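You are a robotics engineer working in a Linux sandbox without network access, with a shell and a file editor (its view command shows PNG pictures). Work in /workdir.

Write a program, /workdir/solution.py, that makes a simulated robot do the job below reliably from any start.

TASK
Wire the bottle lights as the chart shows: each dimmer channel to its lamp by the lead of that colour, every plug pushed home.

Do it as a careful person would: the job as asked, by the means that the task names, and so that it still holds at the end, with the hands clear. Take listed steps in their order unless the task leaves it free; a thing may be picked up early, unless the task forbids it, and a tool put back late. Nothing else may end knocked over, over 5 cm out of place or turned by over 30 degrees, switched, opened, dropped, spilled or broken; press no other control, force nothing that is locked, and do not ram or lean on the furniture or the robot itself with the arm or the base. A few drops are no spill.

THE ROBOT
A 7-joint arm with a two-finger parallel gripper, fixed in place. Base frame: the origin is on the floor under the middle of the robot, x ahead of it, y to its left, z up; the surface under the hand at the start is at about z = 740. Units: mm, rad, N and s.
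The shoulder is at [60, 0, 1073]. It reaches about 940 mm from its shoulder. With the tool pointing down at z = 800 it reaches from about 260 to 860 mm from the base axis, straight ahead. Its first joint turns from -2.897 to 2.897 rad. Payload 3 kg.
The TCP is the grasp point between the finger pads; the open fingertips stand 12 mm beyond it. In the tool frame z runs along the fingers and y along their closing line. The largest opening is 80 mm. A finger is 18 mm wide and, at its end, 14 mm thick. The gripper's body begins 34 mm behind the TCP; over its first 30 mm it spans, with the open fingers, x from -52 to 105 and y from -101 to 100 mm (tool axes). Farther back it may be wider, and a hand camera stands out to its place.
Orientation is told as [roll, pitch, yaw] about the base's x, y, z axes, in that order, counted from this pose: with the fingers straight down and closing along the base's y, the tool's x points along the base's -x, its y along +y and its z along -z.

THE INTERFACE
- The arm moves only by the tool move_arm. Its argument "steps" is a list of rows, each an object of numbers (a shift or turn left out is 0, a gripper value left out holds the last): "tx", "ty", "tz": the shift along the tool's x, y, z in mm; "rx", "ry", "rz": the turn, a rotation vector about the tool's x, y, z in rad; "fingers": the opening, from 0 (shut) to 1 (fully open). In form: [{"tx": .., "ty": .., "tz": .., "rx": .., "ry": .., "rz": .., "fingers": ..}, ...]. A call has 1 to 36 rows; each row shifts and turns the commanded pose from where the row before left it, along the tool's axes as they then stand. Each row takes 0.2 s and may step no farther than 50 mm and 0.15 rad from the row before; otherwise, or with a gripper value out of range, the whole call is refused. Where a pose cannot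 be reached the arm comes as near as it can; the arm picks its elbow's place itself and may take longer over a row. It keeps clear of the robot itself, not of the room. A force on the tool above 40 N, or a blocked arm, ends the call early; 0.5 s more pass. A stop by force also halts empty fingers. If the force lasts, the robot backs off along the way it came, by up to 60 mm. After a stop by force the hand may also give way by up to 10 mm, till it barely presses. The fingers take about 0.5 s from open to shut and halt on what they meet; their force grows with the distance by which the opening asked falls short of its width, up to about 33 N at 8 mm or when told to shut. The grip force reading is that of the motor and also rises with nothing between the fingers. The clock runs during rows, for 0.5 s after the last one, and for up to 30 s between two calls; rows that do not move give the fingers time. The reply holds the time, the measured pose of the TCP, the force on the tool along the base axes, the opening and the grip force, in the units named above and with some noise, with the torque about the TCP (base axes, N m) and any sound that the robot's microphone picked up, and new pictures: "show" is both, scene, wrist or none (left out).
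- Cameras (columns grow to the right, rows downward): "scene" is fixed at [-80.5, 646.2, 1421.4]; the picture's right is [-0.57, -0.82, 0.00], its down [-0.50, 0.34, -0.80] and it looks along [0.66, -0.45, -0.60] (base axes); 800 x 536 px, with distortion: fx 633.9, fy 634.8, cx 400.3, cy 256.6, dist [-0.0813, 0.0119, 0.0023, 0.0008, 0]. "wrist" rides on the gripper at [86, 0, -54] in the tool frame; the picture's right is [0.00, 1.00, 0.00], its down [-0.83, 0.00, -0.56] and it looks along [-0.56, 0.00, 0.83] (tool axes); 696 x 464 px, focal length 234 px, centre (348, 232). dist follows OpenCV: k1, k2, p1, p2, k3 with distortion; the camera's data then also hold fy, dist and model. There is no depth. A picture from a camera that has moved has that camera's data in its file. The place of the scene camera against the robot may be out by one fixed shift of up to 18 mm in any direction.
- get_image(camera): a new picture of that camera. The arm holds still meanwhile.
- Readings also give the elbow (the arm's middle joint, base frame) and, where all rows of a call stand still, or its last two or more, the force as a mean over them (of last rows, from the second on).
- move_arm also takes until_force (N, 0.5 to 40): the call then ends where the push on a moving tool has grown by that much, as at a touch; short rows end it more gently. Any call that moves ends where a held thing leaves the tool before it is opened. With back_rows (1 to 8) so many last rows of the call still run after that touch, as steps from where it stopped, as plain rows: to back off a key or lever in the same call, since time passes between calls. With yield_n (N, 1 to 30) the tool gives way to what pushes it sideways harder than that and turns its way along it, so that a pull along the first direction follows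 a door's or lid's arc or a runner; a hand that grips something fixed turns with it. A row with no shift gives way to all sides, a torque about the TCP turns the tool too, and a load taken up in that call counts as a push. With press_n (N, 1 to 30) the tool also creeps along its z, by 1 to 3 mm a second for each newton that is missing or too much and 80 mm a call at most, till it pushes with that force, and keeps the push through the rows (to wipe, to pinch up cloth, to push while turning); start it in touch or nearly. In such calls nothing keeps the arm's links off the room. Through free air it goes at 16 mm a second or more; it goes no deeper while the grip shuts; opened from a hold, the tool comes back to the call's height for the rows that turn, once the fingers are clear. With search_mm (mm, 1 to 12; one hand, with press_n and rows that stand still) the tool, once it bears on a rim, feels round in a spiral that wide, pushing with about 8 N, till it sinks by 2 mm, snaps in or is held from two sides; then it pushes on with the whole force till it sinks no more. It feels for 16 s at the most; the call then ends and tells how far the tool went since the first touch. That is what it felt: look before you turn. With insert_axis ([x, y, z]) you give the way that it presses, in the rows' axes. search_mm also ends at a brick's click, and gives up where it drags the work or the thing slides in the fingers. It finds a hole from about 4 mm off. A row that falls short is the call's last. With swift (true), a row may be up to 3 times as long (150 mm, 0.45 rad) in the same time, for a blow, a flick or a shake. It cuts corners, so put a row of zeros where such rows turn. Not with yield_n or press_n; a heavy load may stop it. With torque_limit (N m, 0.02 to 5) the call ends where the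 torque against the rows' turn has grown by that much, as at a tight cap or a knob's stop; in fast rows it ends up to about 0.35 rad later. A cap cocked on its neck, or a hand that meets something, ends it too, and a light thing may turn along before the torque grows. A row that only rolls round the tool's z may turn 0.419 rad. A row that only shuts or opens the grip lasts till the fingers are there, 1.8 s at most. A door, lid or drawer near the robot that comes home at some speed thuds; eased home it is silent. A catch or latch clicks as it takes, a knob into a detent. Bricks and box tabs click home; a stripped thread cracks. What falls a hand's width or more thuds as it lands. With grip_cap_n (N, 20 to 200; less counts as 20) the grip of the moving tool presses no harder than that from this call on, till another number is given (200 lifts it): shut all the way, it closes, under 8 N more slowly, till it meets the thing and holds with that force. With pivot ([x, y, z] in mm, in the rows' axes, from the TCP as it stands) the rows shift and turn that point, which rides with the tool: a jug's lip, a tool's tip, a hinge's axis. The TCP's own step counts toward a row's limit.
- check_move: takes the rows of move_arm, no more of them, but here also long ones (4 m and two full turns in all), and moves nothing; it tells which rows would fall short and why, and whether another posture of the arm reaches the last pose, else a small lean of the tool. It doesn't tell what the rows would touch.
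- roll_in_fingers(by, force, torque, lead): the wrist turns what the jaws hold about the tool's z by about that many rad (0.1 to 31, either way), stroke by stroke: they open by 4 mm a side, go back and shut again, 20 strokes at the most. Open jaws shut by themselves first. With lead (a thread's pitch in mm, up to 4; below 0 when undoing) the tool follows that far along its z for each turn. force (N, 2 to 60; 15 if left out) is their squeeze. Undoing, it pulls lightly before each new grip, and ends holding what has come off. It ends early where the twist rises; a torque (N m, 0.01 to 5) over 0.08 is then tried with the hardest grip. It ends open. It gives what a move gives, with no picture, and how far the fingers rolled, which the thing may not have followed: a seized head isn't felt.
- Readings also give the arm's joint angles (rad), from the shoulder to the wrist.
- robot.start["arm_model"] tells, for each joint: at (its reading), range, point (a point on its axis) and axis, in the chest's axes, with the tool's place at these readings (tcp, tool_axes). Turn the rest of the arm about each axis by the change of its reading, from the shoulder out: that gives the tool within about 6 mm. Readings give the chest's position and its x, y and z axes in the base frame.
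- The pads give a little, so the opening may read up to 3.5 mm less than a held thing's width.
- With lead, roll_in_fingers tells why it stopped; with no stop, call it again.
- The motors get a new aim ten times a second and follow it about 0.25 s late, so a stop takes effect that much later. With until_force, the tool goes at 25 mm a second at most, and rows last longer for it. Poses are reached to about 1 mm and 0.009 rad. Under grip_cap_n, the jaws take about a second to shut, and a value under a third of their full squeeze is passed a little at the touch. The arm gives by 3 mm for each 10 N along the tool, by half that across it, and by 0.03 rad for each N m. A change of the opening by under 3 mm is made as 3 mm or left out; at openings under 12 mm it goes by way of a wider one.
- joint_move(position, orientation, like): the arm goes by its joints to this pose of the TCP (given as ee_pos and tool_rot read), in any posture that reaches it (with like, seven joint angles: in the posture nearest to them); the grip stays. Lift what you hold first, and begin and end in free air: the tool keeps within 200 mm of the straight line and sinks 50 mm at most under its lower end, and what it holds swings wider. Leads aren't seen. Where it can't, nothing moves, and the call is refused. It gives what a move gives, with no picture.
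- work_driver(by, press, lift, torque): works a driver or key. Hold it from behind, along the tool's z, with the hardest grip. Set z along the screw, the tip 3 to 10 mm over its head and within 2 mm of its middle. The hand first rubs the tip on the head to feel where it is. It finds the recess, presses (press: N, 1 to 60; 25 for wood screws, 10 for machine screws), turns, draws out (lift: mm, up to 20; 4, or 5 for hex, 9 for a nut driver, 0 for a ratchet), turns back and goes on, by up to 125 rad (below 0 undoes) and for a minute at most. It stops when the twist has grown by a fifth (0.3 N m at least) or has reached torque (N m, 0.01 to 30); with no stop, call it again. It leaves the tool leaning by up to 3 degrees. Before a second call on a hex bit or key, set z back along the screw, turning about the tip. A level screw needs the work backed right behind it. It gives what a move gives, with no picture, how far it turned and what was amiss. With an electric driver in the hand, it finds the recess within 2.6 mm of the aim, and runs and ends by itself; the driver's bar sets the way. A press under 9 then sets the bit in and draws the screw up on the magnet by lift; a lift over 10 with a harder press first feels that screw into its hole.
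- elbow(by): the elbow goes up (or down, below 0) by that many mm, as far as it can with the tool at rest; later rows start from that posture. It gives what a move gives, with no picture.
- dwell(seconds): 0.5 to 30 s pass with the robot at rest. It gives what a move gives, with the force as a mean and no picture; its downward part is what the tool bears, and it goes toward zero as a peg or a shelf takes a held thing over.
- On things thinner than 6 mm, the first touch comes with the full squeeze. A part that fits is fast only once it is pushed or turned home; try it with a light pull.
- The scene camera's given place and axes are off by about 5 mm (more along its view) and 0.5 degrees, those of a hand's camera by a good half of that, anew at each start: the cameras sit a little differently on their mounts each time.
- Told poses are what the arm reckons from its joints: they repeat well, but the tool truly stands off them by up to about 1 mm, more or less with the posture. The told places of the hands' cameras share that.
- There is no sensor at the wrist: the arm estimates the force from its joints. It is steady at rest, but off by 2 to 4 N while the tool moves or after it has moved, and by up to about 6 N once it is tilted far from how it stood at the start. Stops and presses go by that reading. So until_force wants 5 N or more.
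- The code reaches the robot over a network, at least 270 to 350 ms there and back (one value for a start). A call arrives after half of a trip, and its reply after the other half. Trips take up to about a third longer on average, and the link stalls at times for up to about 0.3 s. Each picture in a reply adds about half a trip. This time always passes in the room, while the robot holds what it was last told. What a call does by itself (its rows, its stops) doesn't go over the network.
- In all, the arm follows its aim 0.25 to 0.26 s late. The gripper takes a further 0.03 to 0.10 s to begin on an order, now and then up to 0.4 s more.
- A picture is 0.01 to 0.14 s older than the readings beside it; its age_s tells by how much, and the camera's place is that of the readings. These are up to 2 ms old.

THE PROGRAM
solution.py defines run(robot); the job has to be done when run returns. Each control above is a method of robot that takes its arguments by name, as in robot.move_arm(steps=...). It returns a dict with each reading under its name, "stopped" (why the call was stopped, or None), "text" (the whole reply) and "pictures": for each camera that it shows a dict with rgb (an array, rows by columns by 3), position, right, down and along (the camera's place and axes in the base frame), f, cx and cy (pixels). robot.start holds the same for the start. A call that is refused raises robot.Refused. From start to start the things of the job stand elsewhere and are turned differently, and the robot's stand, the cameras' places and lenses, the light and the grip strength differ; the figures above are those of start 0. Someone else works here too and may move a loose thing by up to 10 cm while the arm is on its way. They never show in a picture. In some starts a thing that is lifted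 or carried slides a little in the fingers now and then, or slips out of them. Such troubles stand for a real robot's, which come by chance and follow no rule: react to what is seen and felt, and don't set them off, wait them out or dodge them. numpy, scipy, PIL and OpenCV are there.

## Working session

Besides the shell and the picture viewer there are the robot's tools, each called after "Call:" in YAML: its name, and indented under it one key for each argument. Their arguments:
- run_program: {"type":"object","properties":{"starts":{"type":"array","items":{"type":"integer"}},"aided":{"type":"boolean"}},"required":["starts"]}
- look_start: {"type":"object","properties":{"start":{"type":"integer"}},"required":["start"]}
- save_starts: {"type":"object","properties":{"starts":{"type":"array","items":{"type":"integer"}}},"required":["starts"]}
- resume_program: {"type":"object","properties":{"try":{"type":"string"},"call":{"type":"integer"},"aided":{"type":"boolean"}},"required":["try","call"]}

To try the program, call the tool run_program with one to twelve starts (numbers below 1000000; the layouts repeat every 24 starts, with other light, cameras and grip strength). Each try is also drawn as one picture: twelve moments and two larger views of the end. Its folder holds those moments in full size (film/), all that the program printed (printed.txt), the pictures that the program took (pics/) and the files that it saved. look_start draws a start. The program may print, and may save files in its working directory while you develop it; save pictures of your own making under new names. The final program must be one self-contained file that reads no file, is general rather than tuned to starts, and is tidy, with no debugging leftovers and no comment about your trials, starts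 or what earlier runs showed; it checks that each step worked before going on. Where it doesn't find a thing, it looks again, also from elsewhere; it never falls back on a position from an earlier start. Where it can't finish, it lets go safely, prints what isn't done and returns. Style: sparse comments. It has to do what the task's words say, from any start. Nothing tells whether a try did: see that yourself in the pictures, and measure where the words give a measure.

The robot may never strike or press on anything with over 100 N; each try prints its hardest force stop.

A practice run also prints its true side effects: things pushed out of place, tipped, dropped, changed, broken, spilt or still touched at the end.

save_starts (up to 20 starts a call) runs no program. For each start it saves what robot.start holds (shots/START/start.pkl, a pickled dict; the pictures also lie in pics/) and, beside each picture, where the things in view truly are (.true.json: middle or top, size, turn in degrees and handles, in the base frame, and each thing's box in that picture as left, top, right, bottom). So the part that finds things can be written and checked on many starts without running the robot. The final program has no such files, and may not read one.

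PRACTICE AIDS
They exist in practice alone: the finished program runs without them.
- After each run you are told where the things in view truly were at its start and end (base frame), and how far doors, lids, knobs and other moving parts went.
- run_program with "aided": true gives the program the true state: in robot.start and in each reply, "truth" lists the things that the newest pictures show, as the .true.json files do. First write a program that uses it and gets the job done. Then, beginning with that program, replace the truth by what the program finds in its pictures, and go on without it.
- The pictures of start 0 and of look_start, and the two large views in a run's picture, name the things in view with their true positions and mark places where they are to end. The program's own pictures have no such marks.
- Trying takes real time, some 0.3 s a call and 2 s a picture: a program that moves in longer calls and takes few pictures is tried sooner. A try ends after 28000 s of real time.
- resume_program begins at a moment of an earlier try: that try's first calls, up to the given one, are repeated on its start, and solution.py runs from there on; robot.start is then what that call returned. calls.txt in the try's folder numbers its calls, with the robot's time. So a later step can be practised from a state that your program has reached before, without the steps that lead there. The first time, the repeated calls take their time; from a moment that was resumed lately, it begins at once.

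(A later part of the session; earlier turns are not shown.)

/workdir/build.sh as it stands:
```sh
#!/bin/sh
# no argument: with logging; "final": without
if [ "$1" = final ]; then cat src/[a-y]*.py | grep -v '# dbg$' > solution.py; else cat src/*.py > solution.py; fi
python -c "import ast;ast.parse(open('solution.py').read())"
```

View /workdir/tmp/m.png

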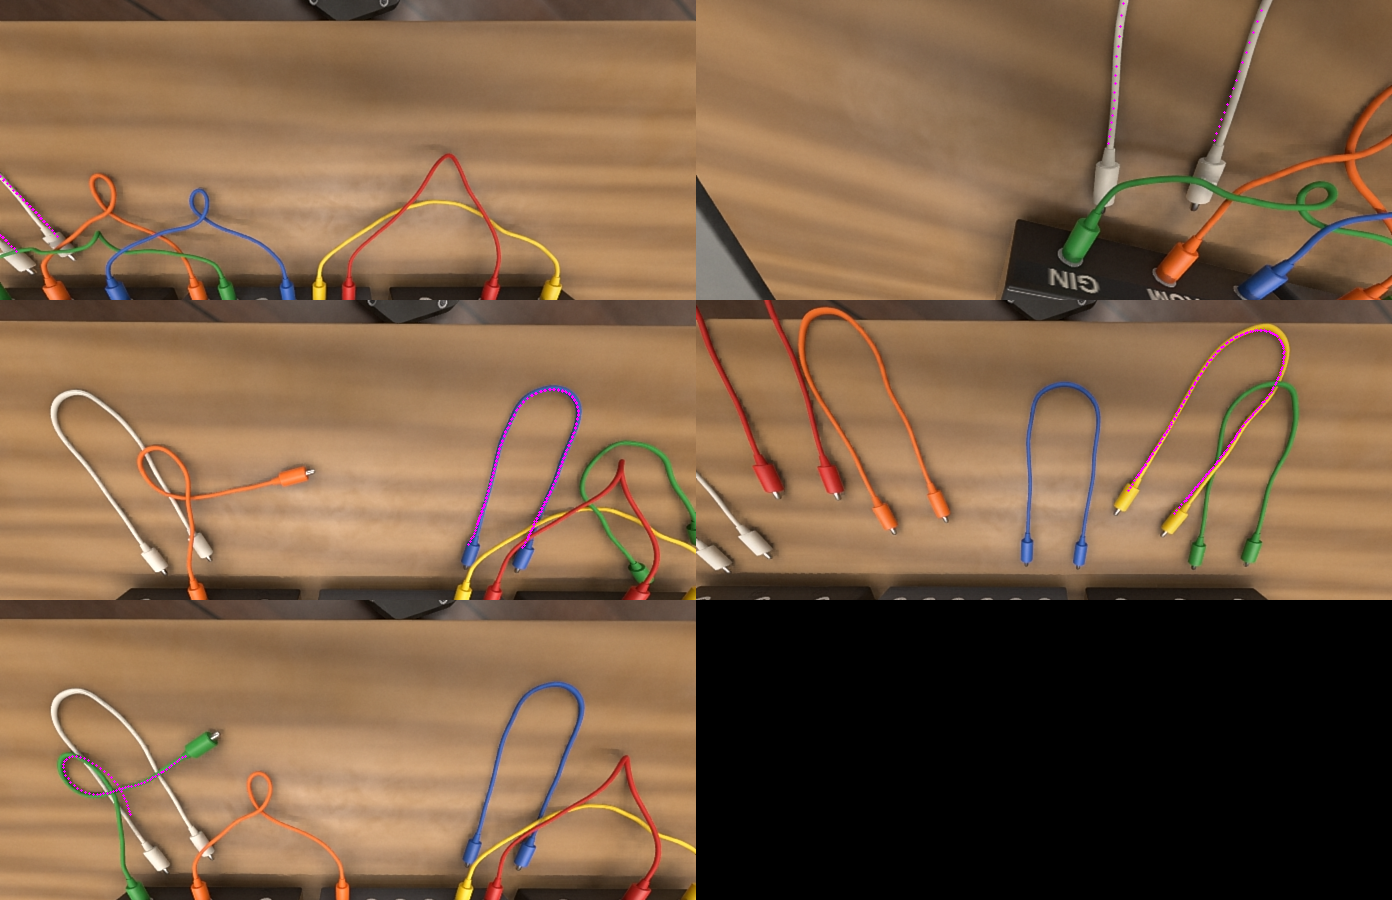

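```bash
cd /workdir; sh build.sh
```

```text
(no output)
```

Call:
run_program:
  starts: [24,25,26,27,28,29,30,31,32,33,34,35]

```text
start 24: the program ran to its end; ended at 1317 s after 664 calls; force stops 2, the hardest at 40 N; side effects: none; picture: runs/011_start24/film.png
truly, at the start (base frame, mm): red lead middle [541.0, 2.0, 743.0]; red plug middle [618.0, 83.0, 747.0], turned -61.0 degrees; red plug middle [650.0, 26.0, 747.0], turned -61.0 degrees; yellow lead middle [366.0, 392.0, 744.0]; yellow plug middle [469.0, 434.0, 748.0], turned -85.0 degrees; yellow plug middle [475.0, 368.0, 747.0], turned -85.0 degrees; blue lead middle [480.0, 287.0, 743.0]; blue plug middle [560.0, 365.0, 747.0], turned -64.0 degrees; blue plug middle [590.0, 305.0, 747.0], turned -64.0 degrees; white lead middle [701.0, -84.0, 743.0]; white plug middle [746.0, 17.0, 747.0], turned -41.0 degrees; white plug middle [796.0, -27.0, 747.0], turned -41.0 degrees; green lead middle [381.0, 457.0, 744.0]; green plug middle [451.0, 544.0, 747.0], turned -55.0 degrees; green plug middle [488.0, 490.0, 747.0], turned -56.0 degrees; orange lead middle [533.0, 94.0, 743.0]
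truly, at the end (base frame, mm): red lead middle [502.0, 375.0, 758.0]; red plug middle [561.0, 493.0, 776.0], turned -48.0 degrees; red plug middle [620.0, 351.0, 776.0], turned -62.0 degrees; yellow lead middle [504.0, 389.0, 757.0]; yellow plug middle [511.0, 546.0, 776.0], turned -46.0 degrees; yellow plug middle [637.0, 321.0, 776.0], turned -64.0 degrees; blue lead middle [623.0, 154.0, 760.0]; blue plug middle [655.0, 288.0, 776.0], turned -60.0 degrees; blue plug middle [755.0, 108.0, 776.0], turned -62.0 degrees; white lead middle [572.0, 325.0, 771.0]; white plug middle [672.0, 257.0, 775.0], turned -62.0 degrees; white plug middle [610.0, 438.0, 777.0], turned -57.0 degrees; green lead middle [701.0, 71.0, 767.0]; green plug middle [829.0, -20.0, 777.0], turned -60.0 degrees; green plug middle [690.0, 224.0, 776.0], turned 124.0 degrees; orange lead middle [665.0, 71.0, 754.0]
{'red': 2, 'yellow': 2, 'blue': 2, 'white': 2, 'green': 2, 'orange': 2} [0, 0, 0, 8, 0, 0]

start 25: the program ran to its end; ended at 1002 s after 454 calls; force stops 0; side effects: none; picture: runs/011_start25/film.png
truly, at the start (base frame, mm): red lead middle [645.0, 143.0, 745.0]; red plug middle [753.0, 163.0, 747.0], turned -95.0 degrees; red plug middle [748.0, 96.0, 747.0], turned -96.0 degrees; yellow lead middle [449.0, 396.0, 743.0]; yellow plug middle [536.0, 466.0, 747.0], turned -68.0 degrees; yellow plug middle [560.0, 405.0, 747.0], turned -68.0 degrees; blue lead middle [560.0, 291.0, 743.0]; blue plug middle [626.0, 381.0, 747.0], turned -54.0 degrees; blue plug middle [665.0, 327.0, 747.0], turned -54.0 degrees; white lead middle [751.0, -107.0, 743.0]; white plug middle [781.0, 1.0, 747.0], turned -33.0 degrees; white plug middle [837.0, -35.0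, 747.0], turned -33.0 degrees; green lead middle [348.0, 466.0, 743.0]; green plug middle [424.0, 548.0, 747.0], turned -60.0 degrees; green plug middle [456.0, 491.0, 747.0], turned -60.0 degrees; orange lead middle [569.0, 201.0, 745.0]
truly, at the end (base frame, mm): red lead middle [535.0, 432.0, 758.0]; red plug middle [582.0, 544.0, 776.0], turned -59.0 degrees; red plug middle [666.0, 397.0, 776.0], turned -61.0 degrees; yellow lead middle [552.0, 450.0, 758.0]; yellow plug middle [545.0, 607.0, 776.0], turned -58.0 degrees; yellow plug middle [685.0, 366.0, 776.0], turned -62.0 degrees; blue lead middle [673.0, 201.0, 756.0]; blue plug middle [703.0, 334.0, 775.0], turned -59.0 degrees; blue plug middle [805.0, 158.0, 776.0], turned -61.0 degrees; white lead middle [590.0, 344.0, 758.0]; white plug middle [619.0, 480.0, 776.0], turned -60.0 degrees; white plug middle [721.0, 303.0, 776.0], turned -60.0 degrees; green lead middle [752.0, 120.0, 767.0]; green plug middle [879.0, 30.0, 776.0], turned -60.0 degrees; green plug middle [739.0, 272.0, 777.0], turned 122.0 degrees; orange lead middle [715.0, 118.0, 754.0]
{'red': 2, 'yellow': 2, 'blue': 2, 'white': 2, 'green': 2, 'orange': 2} [0, 0, 0, 0, 0, 0]

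start 26: the program ran to its end; ended at 1102 s after 498 calls; force stops 0; side effects: none; picture: runs/011_start26/film.png
truly, at the start (base frame, mm): red lead middle [615.0, -2.0, 743.0]; red plug middle [682.0, 88.0, 747.0], turned -54.0 degrees; red plug middle [720.0, 35.0, 747.0], turned -54.0 degrees; yellow lead middle [446.0, 358.0, 743.0]; yellow plug middle [550.0, 398.0, 747.0], turned -86.0 degrees; yellow plug middle [555.0, 333.0, 747.0], turned -86.0 degrees; blue lead middle [553.0, 256.0, 743.0]; blue plug middle [629.0, 338.0, 747.0], turned -60.0 degrees; blue plug middle [662.0, 281.0, 747.0], turned -60.0 degrees; white lead middle [747.0, -96.0, 743.0]; white plug middle [800.0, 2.0, 747.0], turned -46.0 degrees; white plug middle [846.0, -45.0, 747.0], turned -46.0 degrees; green lead middle [336.0, 460.0, 743.0]; green plug middle [444.0, 489.0, 747.0], turned -92.0 degrees; green plug middle [441.0, 423.0, 747.0], turned -92.0 degrees; orange lead middle [636.0, 108.0, 743.0]
truly, at the end (base frame, mm): red lead middle [539.0, 373.0, 756.0]; red plug middle [582.0, 494.0, 776.0], turned -60.0 degrees; red plug middle [667.0, 347.0, 776.0], turned -61.0 degrees; yellow lead middle [557.0, 405.0, 775.0]; yellow plug middle [685.0, 316.0, 776.0], turned -61.0 degrees; yellow plug middle [545.0, 558.0, 776.0], turned 121.0 degrees; blue lead middle [673.0, 152.0, 756.0]; blue plug middle [703.0, 284.0, 775.0], turned -59.0 degrees; blue plug middle [805.0, 110.0, 776.0], turned -62.0 degrees; white lead middle [588.0, 302.0, 758.0]; white plug middle [619.0, 430.0, 776.0], turned -60.0 degrees; white plug middle [721.0, 254.0, 776.0], turned -61.0 degrees; green lead middle [766.0, 77.0, 772.0]; green plug middle [878.0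, -19.0, 776.0], turned -63.0 degrees; green plug middle [739.0, 222.0, 776.0], turned 121.0 degrees; orange lead middle [712.0, 76.0, 755.0]
{'red': 2, 'yellow': 2, 'blue': 2, 'white': 2, 'green': 2, 'orange': 2} [0, 0, 0, 1, 0, 0]

start 27: the program ran to its end; ended at 917 s after 444 calls; force stops 0; side effects: none; picture: runs/011_start27/film.png
truly, at the start (base frame, mm): red lead middle [510.0, 414.0, 743.0]; red plug middle [465.0, 516.0, 747.0], turned 7.0 degrees; red plug middle [530.0, 523.0, 747.0], turned 7.0 degrees; yellow lead middle [91.0, 507.0, 746.0]; yellow plug middle [117.0, 612.0, 748.0], turned -29.0 degrees; yellow plug middle [173.0, 586.0, 748.0], turned -34.0 degrees; blue lead middle [170.0, 553.0, 743.0]; blue plug middle [203.0, 659.0, 747.0], turned -35.0 degrees; blue plug middle [259.0, 623.0, 747.0], turned -35.0 degrees; white lead middle [637.0, 353.0, 743.0]; white plug middle [596.0, 457.0, 747.0], turned 4.0 degrees; white plug middle [662.0, 462.0, 747.0], turned 4.0 degrees; green lead middle [45.0, 539.0, 743.0]; green plug middle [-14.0, 630.0, 747.0], turned 10.0 degrees; green plug middle [50.0, 654.0, 747.0], turned 15.0 degrees; orange lead middle [349.0, 498.0, 743.0]
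truly, at the end (base frame, mm): red lead middle [514.0, 418.0, 743.0]; yellow lead middle [144.0, 639.0, 758.0]; yellow plug middle [27.0, 744.0, 776.0], turned -15.0 degrees; yellow plug middle [297.0, 672.0, 776.0], turned -16.0 degrees; blue lead middle [408.0, 547.0, 756.0]; blue plug middle [332.0, 662.0, 775.0], turned -13.0 degrees; white lead middle [274.0, 551.0, 750.0]; white plug middle [143.0, 626.0, 748.0], turned 47.0 degrees; white plug middle [366.0, 653.0, 776.0], turned -15.0 degrees; green lead middle [523.0, 557.0, 773.0]; green plug middle [402.0, 644.0, 776.0], turned 168.0 degrees; orange lead middle [511.0, 570.0, 774.0]; orange plug middle [436.0, 634.0, 776.0], turned 165.0 degrees; peach bottle plinth middle [115.0, 788.0, 776.0], turned -15.0 degrees; light dimmer middle [366.0, 720.0, 776.0], turned -15.0 degrees; wiring chart middle [420.0, 924.0, 873.0], turned -14.0 degrees
{'red': 0, 'yellow': 2, 'blue': 2, 'white': 1, 'green': 2, 'orange': 2} [1, 0, 0, 8, 2, 0]

start 28: the program ran to its end; ended at 931 s after 441 calls; force stops 1, the hardest at 40 N; side effects: none; picture: runs/011_start28/film.png
truly, at the start (base frame, mm): red lead middle [514.0, -127.0, 743.0]; red plug middle [560.0, -25.0, 747.0], turned -42.0 degrees; red plug middle [609.0, -69.0, 747.0], turned -42.0 degrees; yellow lead middle [345.0, 257.0, 743.0]; yellow plug middle [427.0, 332.0, 747.0], turned -65.0 degrees; yellow plug middle [455.0, 272.0, 747.0], turned -65.0 degrees; blue lead middle [409.0, 118.0, 743.0]; blue plug middle [480.0, 204.0, 747.0], turned -57.0 degrees; blue plug middle [516.0, 148.0, 747.0], turned -57.0 degrees; white lead middle [636.0, -230.0, 743.0]; white plug middle [690.0, -132.0, 747.0], turned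 -46.0 degrees; white plug middle [735.0, -179.0, 747.0], turned -46.0 degrees; green lead middle [307.0, 384.0, 743.0]; green plug middle [371.0, 475.0, 747.0], turned -52.0 degrees; green plug middle [412.0, 423.0, 747.0], turned -52.0 degrees; orange lead middle [483.0, 80.0, 743.0]
truly, at the end (base frame, mm): red lead middle [448.0, 281.0, 772.0]; red plug middle [567.0, 247.0, 776.0], turned -62.0 degrees; red plug middle [482.0, 393.0, 776.0], turned 121.0 degrees; yellow lead middle [452.0, 301.0, 758.0]; yellow plug middle [445.0, 457.0, 776.0], turned -58.0 degrees; yellow plug middle [585.0, 216.0, 776.0], turned -62.0 degrees; blue lead middle [573.0, 51.0, 755.0]; blue plug middle [603.0, 184.0, 776.0], turned -59.0 degrees; blue plug middle [705.0, 8.0, 776.0], turned -61.0 degrees; white lead middle [489.0, 200.0, 758.0]; white plug middle [519.0, 329.0, 776.0], turned -60.0 degrees; white plug middle [621.0, 153.0, 776.0], turned -61.0 degrees; green lead middle [652.0, -30.0, 766.0]; green plug middle [779.0, -121.0, 776.0], turned -60.0 degrees; green plug middle [639.0, 121.0, 776.0], turned 120.0 degrees; orange lead middle [622.0, -40.0, 754.0]
{'red': 2, 'yellow': 2, 'blue': 2, 'white': 2, 'green': 2, 'orange': 2} [0, 0, 0, 0, 0, 0]

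start 29: the program ran to its end; ended at 1277 s after 607 calls; force stops 0; side effects: none; picture: runs/011_start29/film.png
truly, at the start (base frame, mm): red lead middle [575.0, 66.0, 743.0]; red plug middle [668.0, 127.0, 747.0], turned -74.0 degrees; red plug middle [686.0, 64.0, 747.0], turned -74.0 degrees; yellow lead middle [404.0, 378.0, 743.0]; yellow plug middle [460.0, 475.0, 747.0], turned -47.0 degrees; yellow plug middle [505.0, 426.0, 747.0], turned -47.0 degrees; blue lead middle [499.0, 296.0, 743.0]; blue plug middle [575.0, 378.0, 747.0], turned -60.0 degrees; blue plug middle [608.0, 321.0, 747.0], turned -60.0 degrees; white lead middle [687.0, -71.0, 743.0]; white plug middle [761.0, 13.0, 747.0], turned -59.0 degrees; white plug middle [796.0, -43.0, 747.0], turned -59.0 degrees; green lead middle [403.0, 479.0, 743.0]; green plug middle [447.0, 579.0, 747.0], turned -37.0 degrees; green plug middle [499.0, 539.0, 747.0], turned -37.0 degrees; orange lead middle [540.0, 154.0, 743.0]
truly, at the end (base frame, mm): red lead middle [491.0, 420.0, 754.0]; red plug middle [535.0, 539.0, 776.0], turned -60.0 degrees; red plug middle [616.0, 397.0, 775.0], turned -61.0 degrees; yellow lead middle [509.0, 369.0, 762.0]; yellow plug middle [635.0, 366.0, 776.0], turned -60.0 degrees; yellow plug middle [408.0, 466.0, 748.0], turned -152.0 degrees; blue lead middle [619.0, 203.0, 756.0]; blue plug middle [653.0, 334.0, 775.0], turned -59.0 degrees; blue plug middle [751.0, 160.0, 776.0], turned -65.0 degrees; white lead middle [538.0, 342.0, 758.0]; white plug middle [570.0, 472.0, 776.0], turned -57.0 degrees; white plug middle [671.0, 303.0, 776.0], turned -61.0 degrees; green lead middle [686.0, 120.0, 770.0]; green plug middle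 [815.0, 27.0, 776.0], turned -65.0 degrees; green plug middle [689.0, 272.0, 776.0], turned 122.0 degrees; orange lead middle [657.0, 122.0, 757.0]
{'red': 2, 'yellow': 1, 'blue': 2, 'white': 1, 'green': 2, 'orange': 2} [0, 0, 0, 8, 0, 0]

start 30: the program ran to its end; ended at 1036 s after 491 calls; force stops 0; side effects: none; picture: runs/011_start30/film.png
truly, at the start (base frame, mm): red lead middle [624.0, 80.0, 743.0]; red plug middle [700.0, 162.0, 747.0], turned -60.0 degrees; red plug middle [733.0, 105.0, 747.0], turned -60.0 degrees; yellow lead middle [382.0, 347.0, 743.0]; yellow plug middle [439.0, 443.0, 747.0], turned -48.0 degrees; yellow plug middle [483.0, 394.0, 747.0], turned -48.0 degrees; blue lead middle [488.0, 301.0, 743.0]; blue plug middle [567.0, 380.0, 747.0], turned -62.0 degrees; blue plug middle [597.0, 321.0, 747.0], turned -62.0 degrees; white lead middle [646.0, -25.0, 743.0]; white plug middle [745.0, 25.0, 747.0], turned -80.0 degrees; white plug middle [756.0, -40.0, 747.0], turned -80.0 degrees; green lead middle [346.0, 593.0, 743.0]; green plug middle [442.0, 649.0, 747.0], turned -77.0 degrees; green plug middle [457.0, 585.0, 747.0], turned -77.0 degrees; orange lead middle [525.0, 164.0, 743.0]
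truly, at the end (base frame, mm): red lead middle [498.0, 431.0, 770.0]; red plug middle [617.0, 397.0, 776.0], turned -61.0 degrees; red plug middle [532.0, 544.0, 776.0], turned 120.0 degrees; yellow lead middle [503.0, 451.0, 757.0]; yellow plug middle [495.0, 608.0, 776.0], turned -59.0 degrees; yellow plug middle [635.0, 366.0, 776.0], turned -62.0 degrees; blue lead middle [623.0, 200.0, 756.0]; blue plug middle [653.0, 334.0, 776.0], turned -59.0 degrees; blue plug middle [755.0, 158.0, 776.0], turned -61.0 degrees; white lead middle [540.0, 350.0, 758.0]; white plug middle [569.0, 480.0, 776.0], turned -60.0 degrees; white plug middle [671.0, 303.0, 776.0], turned -61.0 degrees; green lead middle [700.0, -39.0, 761.0]; green plug middle [829.0, 29.0, 777.0], turned -58.0 degrees; green plug middle [634.0, 49.0, 748.0], turned -170.0 degrees; orange lead middle [663.0, 119.0, 757.0]
{'red': 2, 'yellow': 2, 'blue': 2, 'white': 2, 'green': 1, 'orange': 2} [0, 0, 1, 0, 7, 0]

start 31: the program ran to its end; ended at 1132 s after 509 calls; force stops 0; side effects: none; picture: runs/011_start31/film.png
truly, at the start (base frame, mm): red lead middle [614.0, 26.0, 743.0]; red plug middle [709.0, 86.0, 747.0], turned -75.0 degrees; red plug middle [725.0, 22.0, 747.0], turned -75.0 degrees; yellow lead middle [439.0, 320.0, 743.0]; yellow plug middle [517.0, 399.0, 747.0], turned -62.0 degrees; yellow plug middle [548.0, 341.0, 747.0], turned -62.0 degrees; blue lead middle [542.0, 261.0, 743.0]; blue plug middle [617.0, 344.0, 747.0], turned -59.0 degrees; blue plug middle [650.0, 288.0, 747.0], turned -59.0 degrees; white lead middle [767.0, -130.0, 743.0]; white plug middle [824.0, -34.0, 747.0], turned -48.0 degrees; white plug middle [868.0, -83.0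, 747.0], turned -48.0 degrees; green lead middle [385.0, 548.0, 743.0]; green plug middle [493.0, 577.0, 747.0], turned -92.0 degrees; green plug middle [491.0, 511.0, 747.0], turned -92.0 degrees; orange lead middle [564.0, 141.0, 743.0]
truly, at the end (base frame, mm): red lead middle [547.0, 382.0, 769.0]; red plug middle [667.0, 347.0, 776.0], turned -61.0 degrees; red plug middle [582.0, 494.0, 776.0], turned 120.0 degrees; yellow lead middle [553.0, 401.0, 757.0]; yellow plug middle [545.0, 557.0, 776.0], turned -59.0 degrees; yellow plug middle [685.0, 316.0, 776.0], turned -62.0 degrees; blue lead middle [669.0, 153.0, 756.0]; blue plug middle [703.0, 284.0, 776.0], turned -59.0 degrees; blue plug middle [796.0, 121.0, 776.0], turned -71.0 degrees; white lead middle [590.0, 301.0, 757.0]; white plug middle [619.0, 429.0, 776.0], turned -59.0 degrees; white plug middle [721.0, 253.0, 776.0], turned -60.0 degrees; green lead middle [667.0, -34.0, 747.0]; green plug middle [844.0, -18.0, 776.0], turned -73.0 degrees; green plug middle [576.0, -40.0, 638.0], turned -34.0 degrees; orange lead middle [710.0, 103.0, 772.0]
{'red': 2, 'yellow': 2, 'blue': 2, 'white': 2, 'green': 1, 'orange': 2} [0, 0, 0, 0, 6, 0]

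start 32: the program ran to its end; ended at 1180 s after 562 calls; force stops 1, the hardest at 40 N; side effects: none; picture: runs/011_start32/film.png
truly, at the start (base frame, mm): red lead middle [566.0, 83.0, 743.0]; red plug middle [655.0, 150.0, 747.0], turned -70.0 degrees; red plug middle [678.0, 88.0, 747.0], turned -70.0 degrees; yellow lead middle [390.0, 373.0, 743.0]; yellow plug middle [447.0, 469.0, 747.0], turned -48.0 degrees; yellow plug middle [491.0, 420.0, 747.0], turned -48.0 degrees; blue lead middle [458.0, 298.0, 743.0]; blue plug middle [557.0, 349.0, 747.0], turned -80.0 degrees; blue plug middle [568.0, 284.0, 747.0], turned -80.0 degrees; white lead middle [600.0, -16.0, 743.0]; white plug middle [700.0, 33.0, 747.0], turned -81.0 degrees; white plug middle [710.0, -32.0, 747.0], turned -81.0 degrees; green lead middle [362.0, 503.0, 743.0]; green plug middle [437.0, 585.0, 747.0], turned -60.0 degrees; green plug middle [471.0, 528.0, 747.0], turned -60.0 degrees; orange lead middle [561.0, 188.0, 743.0]
truly, at the end (base frame, mm): red lead middle [541.0, 466.0, 754.0]; red plug middle [617.0, 397.0, 776.0], turned -61.0 degrees; red plug middle [531.0, 548.0, 776.0], turned -61.0 degrees; yellow lead middle [503.0, 455.0, 759.0]; yellow plug middle [495.0, 612.0, 776.0], turned -59.0 degrees; yellow plug middle [635.0, 366.0, 776.0], turned -62.0 degrees; blue lead middle [630.0, 192.0, 755.0]; blue plug middle [653.0, 334.0, 776.0], turned -59.0 degrees; blue plug middle [755.0, 158.0, 776.0], turned -60.0 degrees; white lead middle [540.0, 346.0, 758.0]; white plug middle [671.0, 303.0, 776.0], turned -61.0 degrees; green lead middle [703.0, 121.0, 768.0]; green plug middle [829.0, 30.0, 776.0], turned -61.0 degrees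; green plug middle [689.0, 272.0, 776.0], turned 120.0 degrees; orange lead middle [667.0, 141.0, 768.0]; orange plug middle [792.0, 94.0, 776.0], turned -61.0 degrees
{'red': 2, 'yellow': 2, 'blue': 2, 'white': 2, 'green': 2, 'orange': 2} [8, 0, 0, 0, 0, 0]

start 33: the program ran to its end; ended at 1352 s after 613 calls; force stops 3, the hardest at 40 N; side effects: none; picture: runs/011_start33/film.png
truly, at the start (base frame, mm): red lead middle [607.0, -76.0, 743.0]; red plug middle [646.0, 29.0, 747.0], turned -38.0 degrees; red plug middle [698.0, -12.0, 747.0], turned -38.0 degrees; yellow lead middle [436.0, 305.0, 743.0]; yellow plug middle [512.0, 387.0, 747.0], turned -60.0 degrees; yellow plug middle [545.0, 330.0, 747.0], turned -60.0 degrees; blue lead middle [499.0, 196.0, 743.0]; blue plug middle [575.0, 278.0, 747.0], turned -60.0 degrees; blue plug middle [608.0, 221.0, 747.0], turned -60.0 degrees; white lead middle [695.0, -140.0, 743.0]; white plug middle [789.0, -80.0, 747.0], turned -75.0 degrees; white plug middle [806.0, -144.0, 747.0], turned -75.0 degrees; green lead middle [322.0, 332.0, 743.0]; green plug middle [372.0, 432.0, 747.0], turned -44.0 degrees; green plug middle [420.0, 386.0, 747.0], turned -44.0 degrees; orange lead middle [502.0, 87.0, 743.0]
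truly, at the end (base frame, mm): red lead middle [501.0, 328.0, 765.0]; red plug middle [630.0, 284.0, 776.0], turned -49.0 degrees; red plug middle [532.0, 444.0, 776.0], turned 120.0 degrees; yellow lead middle [529.0, 350.0, 777.0]; yellow plug middle [654.0, 257.0, 776.0], turned -49.0 degrees; yellow plug middle [495.0, 508.0, 776.0], turned 121.0 degrees; blue lead middle [634.0, 94.0, 759.0]; blue plug middle [679.0, 230.0, 775.0], turned -47.0 degrees; blue plug middle [755.0, 58.0, 776.0], turned -61.0 degrees; white lead middle [562.0, 250.0, 762.0]; white plug middle [569.0, 379.0, 776.0], turned -59.0 degrees; white plug middle [702.0, 204.0, 776.0], turned -49.0 degrees; green lead middle [697.0, -41.0, 762.0]; green plug middle [828.0, -71.0, 777.0], turned -60.0 degrees; green plug middle [570.0, 42.0, 748.0], turned -138.0 degrees; orange lead middle [664.0, 18.0, 754.0]
{'red': 2, 'yellow': 2, 'blue': 2, 'white': 2, 'green': 1, 'orange': 1} [0, 0, 0, 1, 0, 8]

start 34: the program ran to its end; ended at 972 s after 466 calls; force stops 0; side effects: none; picture: runs/011_start34/film.png
truly, at the start (base frame, mm): red lead middle [492.0, 14.0, 743.0]; red plug middle [584.0, 77.0, 747.0], turned -73.0 degrees; red plug middle [604.0, 14.0, 747.0], turned -73.0 degrees; yellow lead middle [352.0, 345.0, 743.0]; yellow plug middle [429.0, 425.0, 747.0], turned -61.0 degrees; yellow plug middle [461.0, 367.0, 747.0], turned -61.0 degrees; blue lead middle [461.0, 238.0, 743.0]; blue plug middle [527.0, 328.0, 747.0], turned -54.0 degrees; blue plug middle [566.0, 275.0, 747.0], turned -54.0 degrees; white lead middle [527.0, -113.0, 741.0]; white plug middle [613.0, -42.0, 747.0], turned -67.0 degrees; white plug middle [638.0, -103.0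, 747.0], turned -67.0 degrees; green lead middle [253.0, 489.0, 743.0]; green plug middle [348.0, 548.0, 747.0], turned -76.0 degrees; green plug middle [364.0, 484.0, 747.0], turned -76.0 degrees; orange lead middle [477.0, 133.0, 743.0]
truly, at the end (base frame, mm): red lead middle [445.0, 380.0, 769.0]; red plug middle [567.0, 347.0, 776.0], turned -61.0 degrees; red plug middle [482.0, 494.0, 776.0], turned 120.0 degrees; yellow lead middle [452.0, 401.0, 758.0]; yellow plug middle [445.0, 557.0, 776.0], turned -59.0 degrees; yellow plug middle [585.0, 316.0, 776.0], turned -62.0 degrees; blue lead middle [574.0, 151.0, 756.0]; blue plug middle [603.0, 284.0, 776.0], turned -60.0 degrees; blue plug middle [705.0, 108.0, 776.0], turned -61.0 degrees; white lead middle [490.0, 300.0, 758.0]; white plug middle [519.0, 430.0, 776.0], turned -60.0 degrees; white plug middle [621.0, 253.0, 776.0], turned -61.0 degrees; green lead middle [645.0, 64.0, 764.0]; green plug middle [639.0, 221.0, 776.0], turned -60.0 degrees; green plug middle [779.0, -20.0, 776.0], turned -61.0 degrees; orange lead middle [615.0, 68.0, 754.0]
{'red': 2, 'yellow': 2, 'blue': 2, 'white': 2, 'green': 2, 'orange': 2} [0, 0, 1, 0, 0, 0]

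start 35: the program ran to its end; ended at 1130 s after 508 calls; force stops 0; side effects: none; picture: runs/011_start35/film.png
truly, at the start (base frame, mm): red lead middle [583.0, 4.0, 743.0]; red plug middle [666.0, 79.0, 747.0], turned -66.0 degrees; red plug middle [694.0, 19.0, 747.0], turned -66.0 degrees; yellow lead middle [411.0, 276.0, 744.0]; yellow plug middle [433.0, 390.0, 747.0], turned -25.0 degrees; yellow plug middle [492.0, 348.0, 747.0], turned -31.0 degrees; blue lead middle [484.0, 290.0, 743.0]; blue plug middle [566.0, 365.0, 747.0], turned -64.0 degrees; blue plug middle [593.0, 308.0, 747.0], turned -65.0 degrees; white lead middle [714.0, -151.0, 743.0]; white plug middle [758.0, -49.0, 747.0], turned -41.0 degrees; white plug middle [808.0, -92.0, 747.0], turned -41.0 degrees; green lead middle [267.0, 437.0, 741.0]; green plug middle [372.0, 473.0, 747.0], turned -88.0 degrees; green plug middle [375.0, 408.0, 747.0], turned -88.0 degrees; orange lead middle [577.0, 105.0, 743.0]
truly, at the end (base frame, mm): red lead middle [490.0, 364.0, 761.0]; red plug middle [532.0, 493.0, 776.0], turned -59.0 degrees; red plug middle [613.0, 341.0, 776.0], turned -59.0 degrees; yellow lead middle [560.0, 361.0, 753.0]; yellow plug middle [633.0, 310.0, 776.0], turned -58.0 degrees; yellow plug middle [459.0, 328.0, 752.0], turned 133.0 degrees; blue lead middle [617.0, 150.0, 755.0]; blue plug middle [652.0, 279.0, 775.0], turned -56.0 degrees; blue plug middle [748.0, 117.0, 776.0], turned -68.0 degrees; white lead middle [535.0, 303.0, 760.0]; white plug middle [569.0, 429.0, 776.0], turned -59.0 degrees; white plug middle [669.0, 249.0, 776.0], turned -61.0 degrees; green lead middle [696.0, 84.0, 776.0]; green plug middle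 [807.0, -19.0, 776.0], turned -68.0 degrees; green plug middle [688.0, 218.0, 776.0], turned 124.0 degrees; orange lead middle [664.0, 87.0, 769.0]
{'red': 2, 'yellow': 1, 'blue': 2, 'white': 2, 'green': 2, 'orange': 2} [0, 8, 0, 0, 0, 0]
```

```bash
cd /workdir; for s in 24 25 26 27 28 29 30 31 32 33 34 35; do echo "== $s"; grep -E "SETBACK|tug|nosnap|held back|heard: [^s]|40 N|force" runs/011_start$s/log.txt | grep -v "as was asked" | cut -c1-170 | awk '{k=$3 $4 $5 $6 $7 $8; if (c[k]++<2) print}' | head -16; done
```

```text
== 24
117 #21 tug white 1.67 44 [-150.05 107.89] 100.02 [0.00 0.05 0.00]
129 #22 tug to [-165.00 102.89] 0.00
155 #25 arm [648.89 156.49 935.00] [649.80 156.80 935.30] [-1.20 0.60 -0.40] 30.00 [heard: thud]
158 #26 SETBACK white no part of the lead can be taken
224 #36 nosnap BELLINI -1.9:0 -0.1:1 1.3:1 1.3:3 2.4:7 3.9:7 3.9:11 3.9:14 4.5:16 6.0:18 8.3:16 9.5:17 11.2:16 12.5:16 13.4:17 17.2:12
258 #39 nosnap BELLINI -1.7:-0 -0.3:-0 0.9:-0 2.7:1 2.7:5 4.1:4 5.1:5 6.2:6 6.2:10 7.6:11 10.0:11 11.5:9 11.9:11 14.4:10
292 #42 nosnap BELLINI -1.7:-0 -0.1:-0 1.6:-1 3.4:-1 4.4:-0 5.6:1 6.0:4 6.1:8 6.2:13 7.8:14 10.1:11 11.9:10 12.8:11 14.7:12
326 #45 arm [601.64 433.32 784.85] [599.80 429.50 785.30] [0.00 -0.40 1.30] 13.90 [stopped in row 1: the force on the tool passed its limit at 40 N (the readings are from
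326 #45 nosnap BELLINI -1.5:-0 -0.2:-1 2.1:-0 2.7:0 4.3:1 4.4:5 4.4:10 6.0:11 7.4:11 8.6:12 10.4:13 11.7:13 13.5:1 14.7:1
345 #48 arm [594.91 424.64 781.32] [592.80 420.80 783.40] [-1.90 0.90 0.70] 13.90 [stopped in row 2: the force on the tool passed its limit at 40 N (the readings are from
345 #48 SETBACK white the arm was stopped or fell short
376 #54 SETBACK white no room for the hand
390 #58 SETBACK white no part of the lead can be taken
878 #138 tug red 1.67 44 [-212.57 -202.02] 3.88 [-0.00 0.05 0.00]
887 #139 tug to [-195.00 -242.02] 30.31
995 #149 nosnap 1 -0.9:0 -0.2:0 1.3:2 2.2:3 3.2:5 4.1:7 4.6:10 5.6:11 7.0:11 8.4:14 10.5:12 12.2:11 13.2:12 14.5:13
== 25
241 #41 tug red 18.13 116 [-195.75 218.97] 88.03 [0.00 0.05 0.00]
253 #42 tug to [-185.00 201.47] 60.35
271 #42 held back [6.10 5.10 -1.20] 2.80
502 #76 tug blue 1.67 44 [-119.42 23.65] 6.32 [0.00 0.05 0.00]
513 #77 tug to [-180.00 23.65] 0.00
== 26
563 #83 SETBACK white no room for the hand
576 #87 tug white 6.67 76 [-212.42 79.39] 78.94 [0.00 0.05 0.00]
588 #88 tug to [-182.50 69.39] 44.42
616 #92 tug white 1.67 44 [-231.15 -8.36] 87.68 [0.00 0.05 0.00]
627 #93 tug to [-185.00 6.64] 0.00
803 #117 tug green 19.08 140 [-130.65 -258.59] 171.91 [5.93 0.05 0.00]
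816 #118 tug to [-182.50 -268.59] 64.02
823 #118 held back [-0.20 -1.30 0.20] 2.50
825 #118 held back [-1.80 -2.00 -1.20] 2.50
828 #118 held back [-3.30 -2.20 0.70] 2.50
830 #118 held back [-2.00 -0.40 1.60] 2.50
833 #118 held back [-1.00 -2.20 2.30] 2.50
838 #118 held back [2.80 4.20 -2.50] 23.00
916 #132 tug yellow 5.33 68 [-173.22 234.77] -17.84 [-0.00 0.05 0.00]
925 #133 tug to [-187.50 259.77] 43.79
== 27
408 #63 SETBACK white no room for the hand
422 #67 SETBACK white no part of the lead can be taken
434 #71 SETBACK white no part of the lead can be taken
596 #105 tug green 53.67 20 [-176.85 -149.18] 99.09 [0.00 0.05 0.00]
607 #106 SETBACK green the fingers met something
624 #110 tug green 19.08 140 [-128.80 -253.26] 172.21 [5.93 0.05 0.00]
638 #111 tug to [-170.00 -295.76] 59.10
644 #111 held back [-3.00 -1.40 -2.20] 2.40
646 #111 held back [-4.50 -3.90 -3.20] 2.40
672 #117 SETBACK green no room for the hand
685 #121 tug green 36.07 124 [-70.49 -244.93] 154.13 [3.14 0.20 0.00]
696 #122 tug to [-167.50 -292.43] 54.18
701 #122 held back [0.30 -2.50 -3.40] 2.60
704 #122 held back [0.00 -1.60 -2.40] 2.60
706 #122 held back [0.90 -0.40 -1.90] 2.60
709 #122 held back [-0.20 -2.90 -2.00] 2.60
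== 28
157 #34 arm [558.25 -26.93 755.00] [558.20 -27.30 754.50] [1.00 0.90 -1.80] 27.00 [stopped in row 2: the force on the tool passed its limit at 40 N (the readings are from
677 #101 tug white 1.67 44 [-184.63 108.84] 75.52 [0.00 0.05 0.00]
688 #102 tug to [-182.50 101.34] 0.00
== 29
518 #77 nosnap 4 -1.1:-1 -0.7:2 -0.4:5 0.7:9 2.0:10 2.0:14
544 #80 nosnap 4 -1.6:0 -0.5:1 0.6:5 0.9:7 2.1:10 2.4:12
597 #89 SETBACK white no room for the hand
612 #93 tug white 4.00 60 [-191.61 120.54] 76.14 [0.00 0.05 0.00]
623 #94 tug to [-185.00 88.04] 35.04
703 #104 nosnap BELLINI -1.3:-1 -0.4:0 0.7:4 1.2:6 2.7:5 2.7:12 3.1:15 5.0:14 6.6:13 7.8:14 9.4:13 11.0:13 14.3:10
738 #107 nosnap BELLINI -1.5:0 -0.2:-0 1.0:3 2.3:5 2.5:8 3.7:9 6.5:6 6.6:11 8.3:9 9.6:9 10.9:8 12.6:8 13.1:11 14.6:10
774 #110 nosnap BELLINI -1.1:1 -0.0:0 1.0:1 2.9:5 3.3:6 4.7:8 5.3:11 6.0:14 6.5:16 9.1:13 10.6:11 11.2:16 13.0:16 14.2:14
779 #110 held back [-11.40 -12.70 1.80] 13.70
779 #110 SETBACK white the lead is caught or has slipped out
782 #110 held back [-1.90 -0.90 0.70] 13.70
785 #110 held back [-2.40 1.40 0.20] 13.70
787 #110 held back [-1.30 1.20 -1.60] 13.70
790 #110 held back [1.50 4.40 -2.70] 13.70
792 #110 held back [2.50 3.80 -3.30] 13.70
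810 #114 SETBACK white no part of the lead can be taken
== 30
412 #73 SETBACK blue no room for the hand
425 #77 tug blue 1.67 44 [-137.40 37.65] -2.33 [-0.00 0.05 0.00]
435 #78 tug to [-180.00 37.65] 0.00
693 #112 tug white 1.67 44 [-178.79 132.82] 80.29 [0.00 0.05 0.00]
705 #113 tug to [-185.00 115.32] 0.00
882 #137 tug green 14.67 124 [-146.68 -250.22] 139.50 [-0.00 0.05 0.00]
894 #138 tug to [-185.00 -267.72] 62.08
914 #138 held back [4.20 2.50 -5.70] 3.20
934 #142 tug green 50.80 132 [-220.34 -370.16] 84.58 [0.00 0.05 0.00]
944 #143 SETBACK green the fingers met something
961 #147 SETBACK green no part of the lead can be taken
974 #151 SETBACK green no part of the lead can be taken
== 31
449 #71 tug blue 1.67 44 [-127.35 46.54] 0.87 [-0.00 0.05 0.00]
459 #72 tug to [-180.00 46.54] 0.00
726 #106 tug white 1.67 44 [-181.32 130.58] 79.53 [-0.00 0.05 0.00]
737 #107 tug to [-185.00 115.58] 0.00
918 #131 tug green 3.00 36 [-168.38 -186.67] 100.82 [0.00 0.05 0.00]
929 #132 tug to [-185.00 -199.17] 0.00
958 #136 tug green 18.67 148 [-186.59 -292.11] -144.07 [0.00 0.05 0.00]
971 #137 tug to [-172.50 -274.61] -61.61
984 #137 held back [2.60 0.20 -4.00] 2.90
987 #137 held back [3.80 -0.90 -3.90] 2.90
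1010 #141 tug green 9.75 84 [-206.61 -264.40] -163.35 [0.35 0.05 0.00]
1023 #142 tug to [-177.50 -269.40] -44.95
1037 #142 held back [4.50 0.10 -0.60] 2.90
1058 #146 SETBACK green no part of the lead can be taken
1070 #150 SETBACK green no part of the lead can be taken
== 32
244 #43 SETBACK red no room for the hand
257 #47 tug red 31.57 124 [-78.90 237.63] 174.38 [3.14 0.05 0.00]
268 #48 tug to [-185.00 215.13] 62.08
275 #48 held back [-1.70 -2.20 -1.30] 3.00
276 #48 arm [581.24 535.75 782.43] [546.10 519.70 776.70] [-1.10 -1.50 -0.80] 3.00 [stopped in row 1: the force on the tool passed its limit at 40 N (the readings are fro
278 #48 held back [-2.30 -2.90 -2.70] 3.00
280 #48 held back [-4.50 -1.00 -0.90] 3.00
283 #48 held back [-3.80 -0.80 -1.30] 3.00
285 #48 held back [-4.60 -2.30 -1.30] 3.00
308 #54 SETBACK red no room for the hand
322 #58 SETBACK red no part of the lead can be taken
335 #62 SETBACK red no part of the lead can be taken
762 #128 nosnap 4 -1.1:2 -0.2:4 0.8:6 1.7:10
860 #145 tug green 1.67 44 [-144.03 342.08] 0.83 [0.00 0.05 0.00]
872 #146 tug to [-185.00 359.58] 0.00
1035 #166 nosnap 5 -1.4:3 -0.6:4 0.5:7 1.6:8 2.4:10
== 33
268 #41 tug orange 1.67 44 [-152.12 -148.09] 98.51 [-0.00 0.05 0.00]
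280 #42 tug to [-180.00 -148.09] 0.00
364 #52 nosnap 6 -1.6:-2 -0.4:-1 0.8:0 1.1:4 1.3:7 1.9:10 2.8:11 4.1:14 5.7:12 6.9:13 7.7:14 9.5:14 10.4:12 13.7:9 15.4:10
400 #55 nosnap 6 -2.3:0 -0.8:1 0.4:0 1.7:4 1.7:7 2.2:8 3.4:9 4.2:12 5.9:10 6.9:10 8.8:9 10.8:9 12.4:8 12.7:10 14.3:10
436 #58 nosnap 6 -1.8:1 -0.2:-1 1.1:-1 1.8:1 2.2:5 2.5:8 2.6:12 3.7:12 4.9:13 6.5:13 7.3:12 10.2:5 10.8:10 12.9:8 14.0:10
472 #61 nosnap 6 -2.1:-2 -1.1:-2 -0.2:0 0.1:3 1.1:2 2.7:7 4.4:5 5.0:11 6.2:11 8.0:8 8.4:8 10.3:9 11.3:7 12.7:6 14.3:6
485 #63 arm [730.12 108.26 820.82] [728.30 107.10 821.10] [0.30 -0.40 1.10] 14.30 [stopped in row 8: the force on the tool passed its limit at 40 N (the readings are from
485 #63 SETBACK orange the arm was stopped or fell short
544 #72 arm [733.88 134.85 807.80] [733.40 113.40 824.90] [2.80 -0.80 1.40] 13.90 [stopped in row 2: the force on the tool passed its limit at 40 N (the readings are from
544 #72 SETBACK orange the arm was stopped or fell short
576 #78 SETBACK orange no room for the hand
589 #82 tug orange 1.67 44 [-178.76 -183.42] -36.22 [-0.00 0.05 0.00]
600 #83 tug to [-180.00 -183.42] 0.00
662 #93 arm [735.28 136.14 783.04] [735.10 135.00 784.40] [-0.10 -0.60 0.00] 14.10 [stopped in row 2: the force on the tool passed its limit at 40 N (the readings are fro
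694 #99 SETBACK orange no room for the hand
708 #103 SETBACK orange no part of the lead can be taken
== 34
440 #73 SETBACK blue no room for the hand
453 #77 tug blue 1.67 44 [-119.66 20.96] 6.23 [-0.00 0.05 0.00]
464 #78 tug to [-180.00 20.96] 0.00
724 #112 tug white 1.67 44 [-183.65 123.66] 76.53 [0.00 0.05 0.00]
734 #113 tug to [-185.00 108.66] 0.00
== 35
264 #41 tug white 13.33 116 [-197.80 76.45] 74.58 [0.00 0.05 0.00]
276 #42 tug to [-172.50 53.95] 54.34
292 #42 held back [5.20 5.30 -6.80] 2.20
302 #42 held back [3.80 4.20 -2.00] 24.50
474 #68 SETBACK yellow no room for the hand
488 #72 SETBACK yellow no part of the lead can be taken
500 #76 SETBACK yellow no part of the lead can be taken
961 #150 tug green 4.33 28 [-177.86 -157.37] 97.60 [-0.00 0.05 0.00]
973 #151 tug to [-192.50 -179.87] 0.00
1000 #155 tug green 23.08 164 [-177.42 -262.37] -162.30 [0.35 0.05 0.00]
1014 #156 tug to [-175.00 -249.87] -65.03
1027 #156 held back [0.60 0.00 -3.50] 2.60
1030 #156 held back [0.00 -0.10 -3.90] 2.60
1032 #156 held back [-0.60 0.90 -3.00] 2.60
1035 #156 held back [-0.20 0.70 -3.50] 2.60
1038 #156 held back [0.70 -0.40 -3.80] 2.40
```

```bash
cd /workdir; sed -n 1,48p runs/011_start24/log.txt | cut -c1-330
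```

```text
18 #7 row [673.95 274.27 776.00] 0.52 [0.33 -0.92 2.17] [-2.26 2.44 2.50]
28 #11 survey red:[[-144 -136 747 0 0.87] [-144 -202 746 0 0.85]] yellow:[[-128 182 750 -26 0.79] [-101 241 751 -24 0.73]] blue:[[-59 71 749 -3 0.67] [-55 137 750 -3 0.63]] white:[[-65 -257 747 22 0.70] [-43 -319 747 24 0.70]] green:[[-62 346 749 8 0.85] [-57 281 751 6 0.70]] orange:[[-102 -90 747 15 0.77] [-117 -26 748 13 0.76]
28 #11 move white 4 15.00 True
36 #14 grasp white [-64.73 -259.00] 748.08 pitch 0.42 match 0.90 0.99 cost 0.00 gap 28 [0.00 0.25 0.00]
42 #14 gripped 13.90 [-0.01 -0.67 -0.18] [-1.60 1.10 1.10]
61 #14 lay -162.50 229.50 -90.00
85 #16 rings 10 1.71
85 #16 box 4 [-1.47 0.70] 0.25
89 #17 hold white 0.91 [-2.11 0.14 8.14] shift [-0.39 0.14 0.67] pitch 0.01 -0.10 gap 13.90
91 #17 aim 4 [0.00 0.24 -0.00] 520.92 [1.07 -0.30 -1.01]
102 #17 arm [668.13 251.94 784.76] [667.40 250.10 783.00] [-11.20 -1.90 2.90] 13.90 [heard: snap]
103 #17 snap 4 -1.3:0 0.3:0 2.2:0 3.0:1 4.2:2 5.5:4 6.1:7 7.3:9 9.0:9 10.3:9 end 10.9:9 off -0.25 -0.91 F 3.89 1.60
107 #17 arm [667.90 250.40 813.00] [669.80 249.20 811.00] [-1.00 -0.60 -0.10] 21.80 []
117 #21 survey red:[[-145 -202 747 0 0.85] [-145 -136 747 0 0.85]] yellow:[[-129 182 750 -24 0.81] [-103 241 751 -25 0.74]] blue:[[-60 71 749 -1 0.71] [-56 136 749 -4 0.66]] white:[[-165 176 750 106 0.81]] green:[[-64 346 748 8 0.86] [-59 280 750 6 0.71]] orange:[[-103 -90 747 15 0.80] [-118 -26 748 14 0.77]]
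117 #21 tug white 1.67 44 [-150.05 107.89] 100.02 [0.00 0.05 0.00]
129 #22 gripped 3.00 [-0.17 0.38 0.37] [-0.10 0.20 1.40]
129 #22 tug to [-165.00 102.89] 0.00
155 #25 arm [648.89 156.49 935.00] [649.80 156.80 935.30] [-1.20 0.60 -0.40] 30.00 [heard: thud]
158 #26 survey red:[[-145 -136 747 0 0.88] [-145 -202 747 0 0.87]] yellow:[[-129 182 750 -25 0.81] [-103 241 750 -25 0.74]] blue:[[-60 71 749 -3 0.75] [-57 137 750 -3 0.67]] white:[] green:[[-63 346 748 8 0.87] [-59 280 750 6 0.73]] orange:[[-102 -90 747 15 0.80] [-118 -26 748 14 0.79]]
158 #26 SETBACK white no part of the lead can be taken
170 #30 survey red:[[-145 -136 747 0 0.87] [-145 -202 746 0 0.86]] yellow:[[-129 182 750 -25 0.79] [-103 241 751 -25 0.74]] blue:[[-60 71 749 -3 0.75] [-56 137 750 -3 0.66]] white:[[-64 -49 750 -1 0.70]] green:[[-64 346 748 8 0.87] [-59 281 750 7 0.70]] orange:[[-102 -90 747 14 0.80] [-118 -26 748 14 0.77]]
170 #30 move white BELLINI 0.00 False
178 #33 grasp white [-63.71 -51.48] 748.66 pitch 2.50 match 0.89 0.99 cost 0.00 gap 28 [-0.00 0.25 0.00]
184 #33 gripped 13.90 [-0.07 0.48 0.64] [-0.60 0.20 1.40]
201 #35 rings 6 0.81
201 #35 box BELLINI [-3.13 -0.76] 0.01
205 #36 hold white 0.90 [-1.52 0.24 5.64] shift [-0.68 0.24 -2.47] pitch -15.47 -0.02 gap 13.90
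208 #36 aim BELLINI [0.00 0.48 0.00] 498.61 [0.17 -0.41 -0.21]
224 #36 nosnap BELLINI -1.9:0 -0.1:1 1.3:1 1.3:3 2.4:7 3.9:7 3.9:11 3.9:14 4.5:16 6.0:18 8.3:16 9.5:17 11.2:16 12.5:16 13.4:17 17.2:12
238 #38 rings 6 1.00
238 #38 box BELLINI [11.30 -5.11] 3.09
241 #39 hold white 0.94 [-1.15 0.25 6.02] shift [0.37 0.01 0.38] pitch -1.11 -0.05 gap 13.90
244 #39 aim BELLINI [0.00 0.50 0.00] 505.92 [0.53 -0.23 -0.05]
258 #39 nosnap BELLINI -1.7:-0 -0.3:-0 0.9:-0 2.7:1 2.7:5 4.1:4 5.1:5 6.2:6 6.2:10 7.6:11 10.0:11 11.5:9 11.9:11 14.4:10
271 #41 rings 6 1.04
271 #41 box BELLINI [8.15 -3.04] 5.68
275 #42 hold white 0.93 [-0.79 0.27 6.48] shift [0.36 0.02 0.46] pitch -0.32 -0.19 gap 13.90
277 #42 aim BELLINI [0.00 0.50 0.00] 513.04 [0.30 -0.65 -0.62]
292 #42 nosnap BELLINI -1.7:-0 -0.1:-0 1.6:-1 3.4:-1 4.4:-0 5.6:1 6.0:4 6.1:8 6.2:13 7.8:14 10.1:11 11.9:10 12.8:11 14.7:12
305 #44 rings 6 1.03
305 #44 box BELLINI [8.42 -2.62] 8.33
309 #45 hold white 0.93 [-0.74 0.50 7.09] shift [0.05 0.22 0.61] pitch -0.77 -0.09 gap 13.90
312 #45 aim BELLINI [0.00 0.50 0.00] 518.57 [-0.15 0.68 -0.78]
326 #45 arm [601.64 433.32 784.85] [599.80 429.50 785.30] [0.00 -0.40 1.30] 13.90 [stopped in row 1: the force on the tool passed its limit at 40 N (the readings are from after the stop); the commanded pose is now the measured one]
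326 #45 nosnap BELLINI -1.5:-0 -0.2:-1 2.1:-0 2.7:0 4.3:1 4.4:5 4.4:10 6.0:11 7.4:11 8.6:12 10.4:13 11.7:13 13.5:1 14.7:1
340 #47 rings 6 0.90
340 #47 box BELLINI [9.95 -0.90] 11.39
343 #48 hold white 0.94 [-1.30 0.41 6.06] shift [-0.56 -0.09 -1.04] pitch -0.27 -0.49 gap 13.90
```

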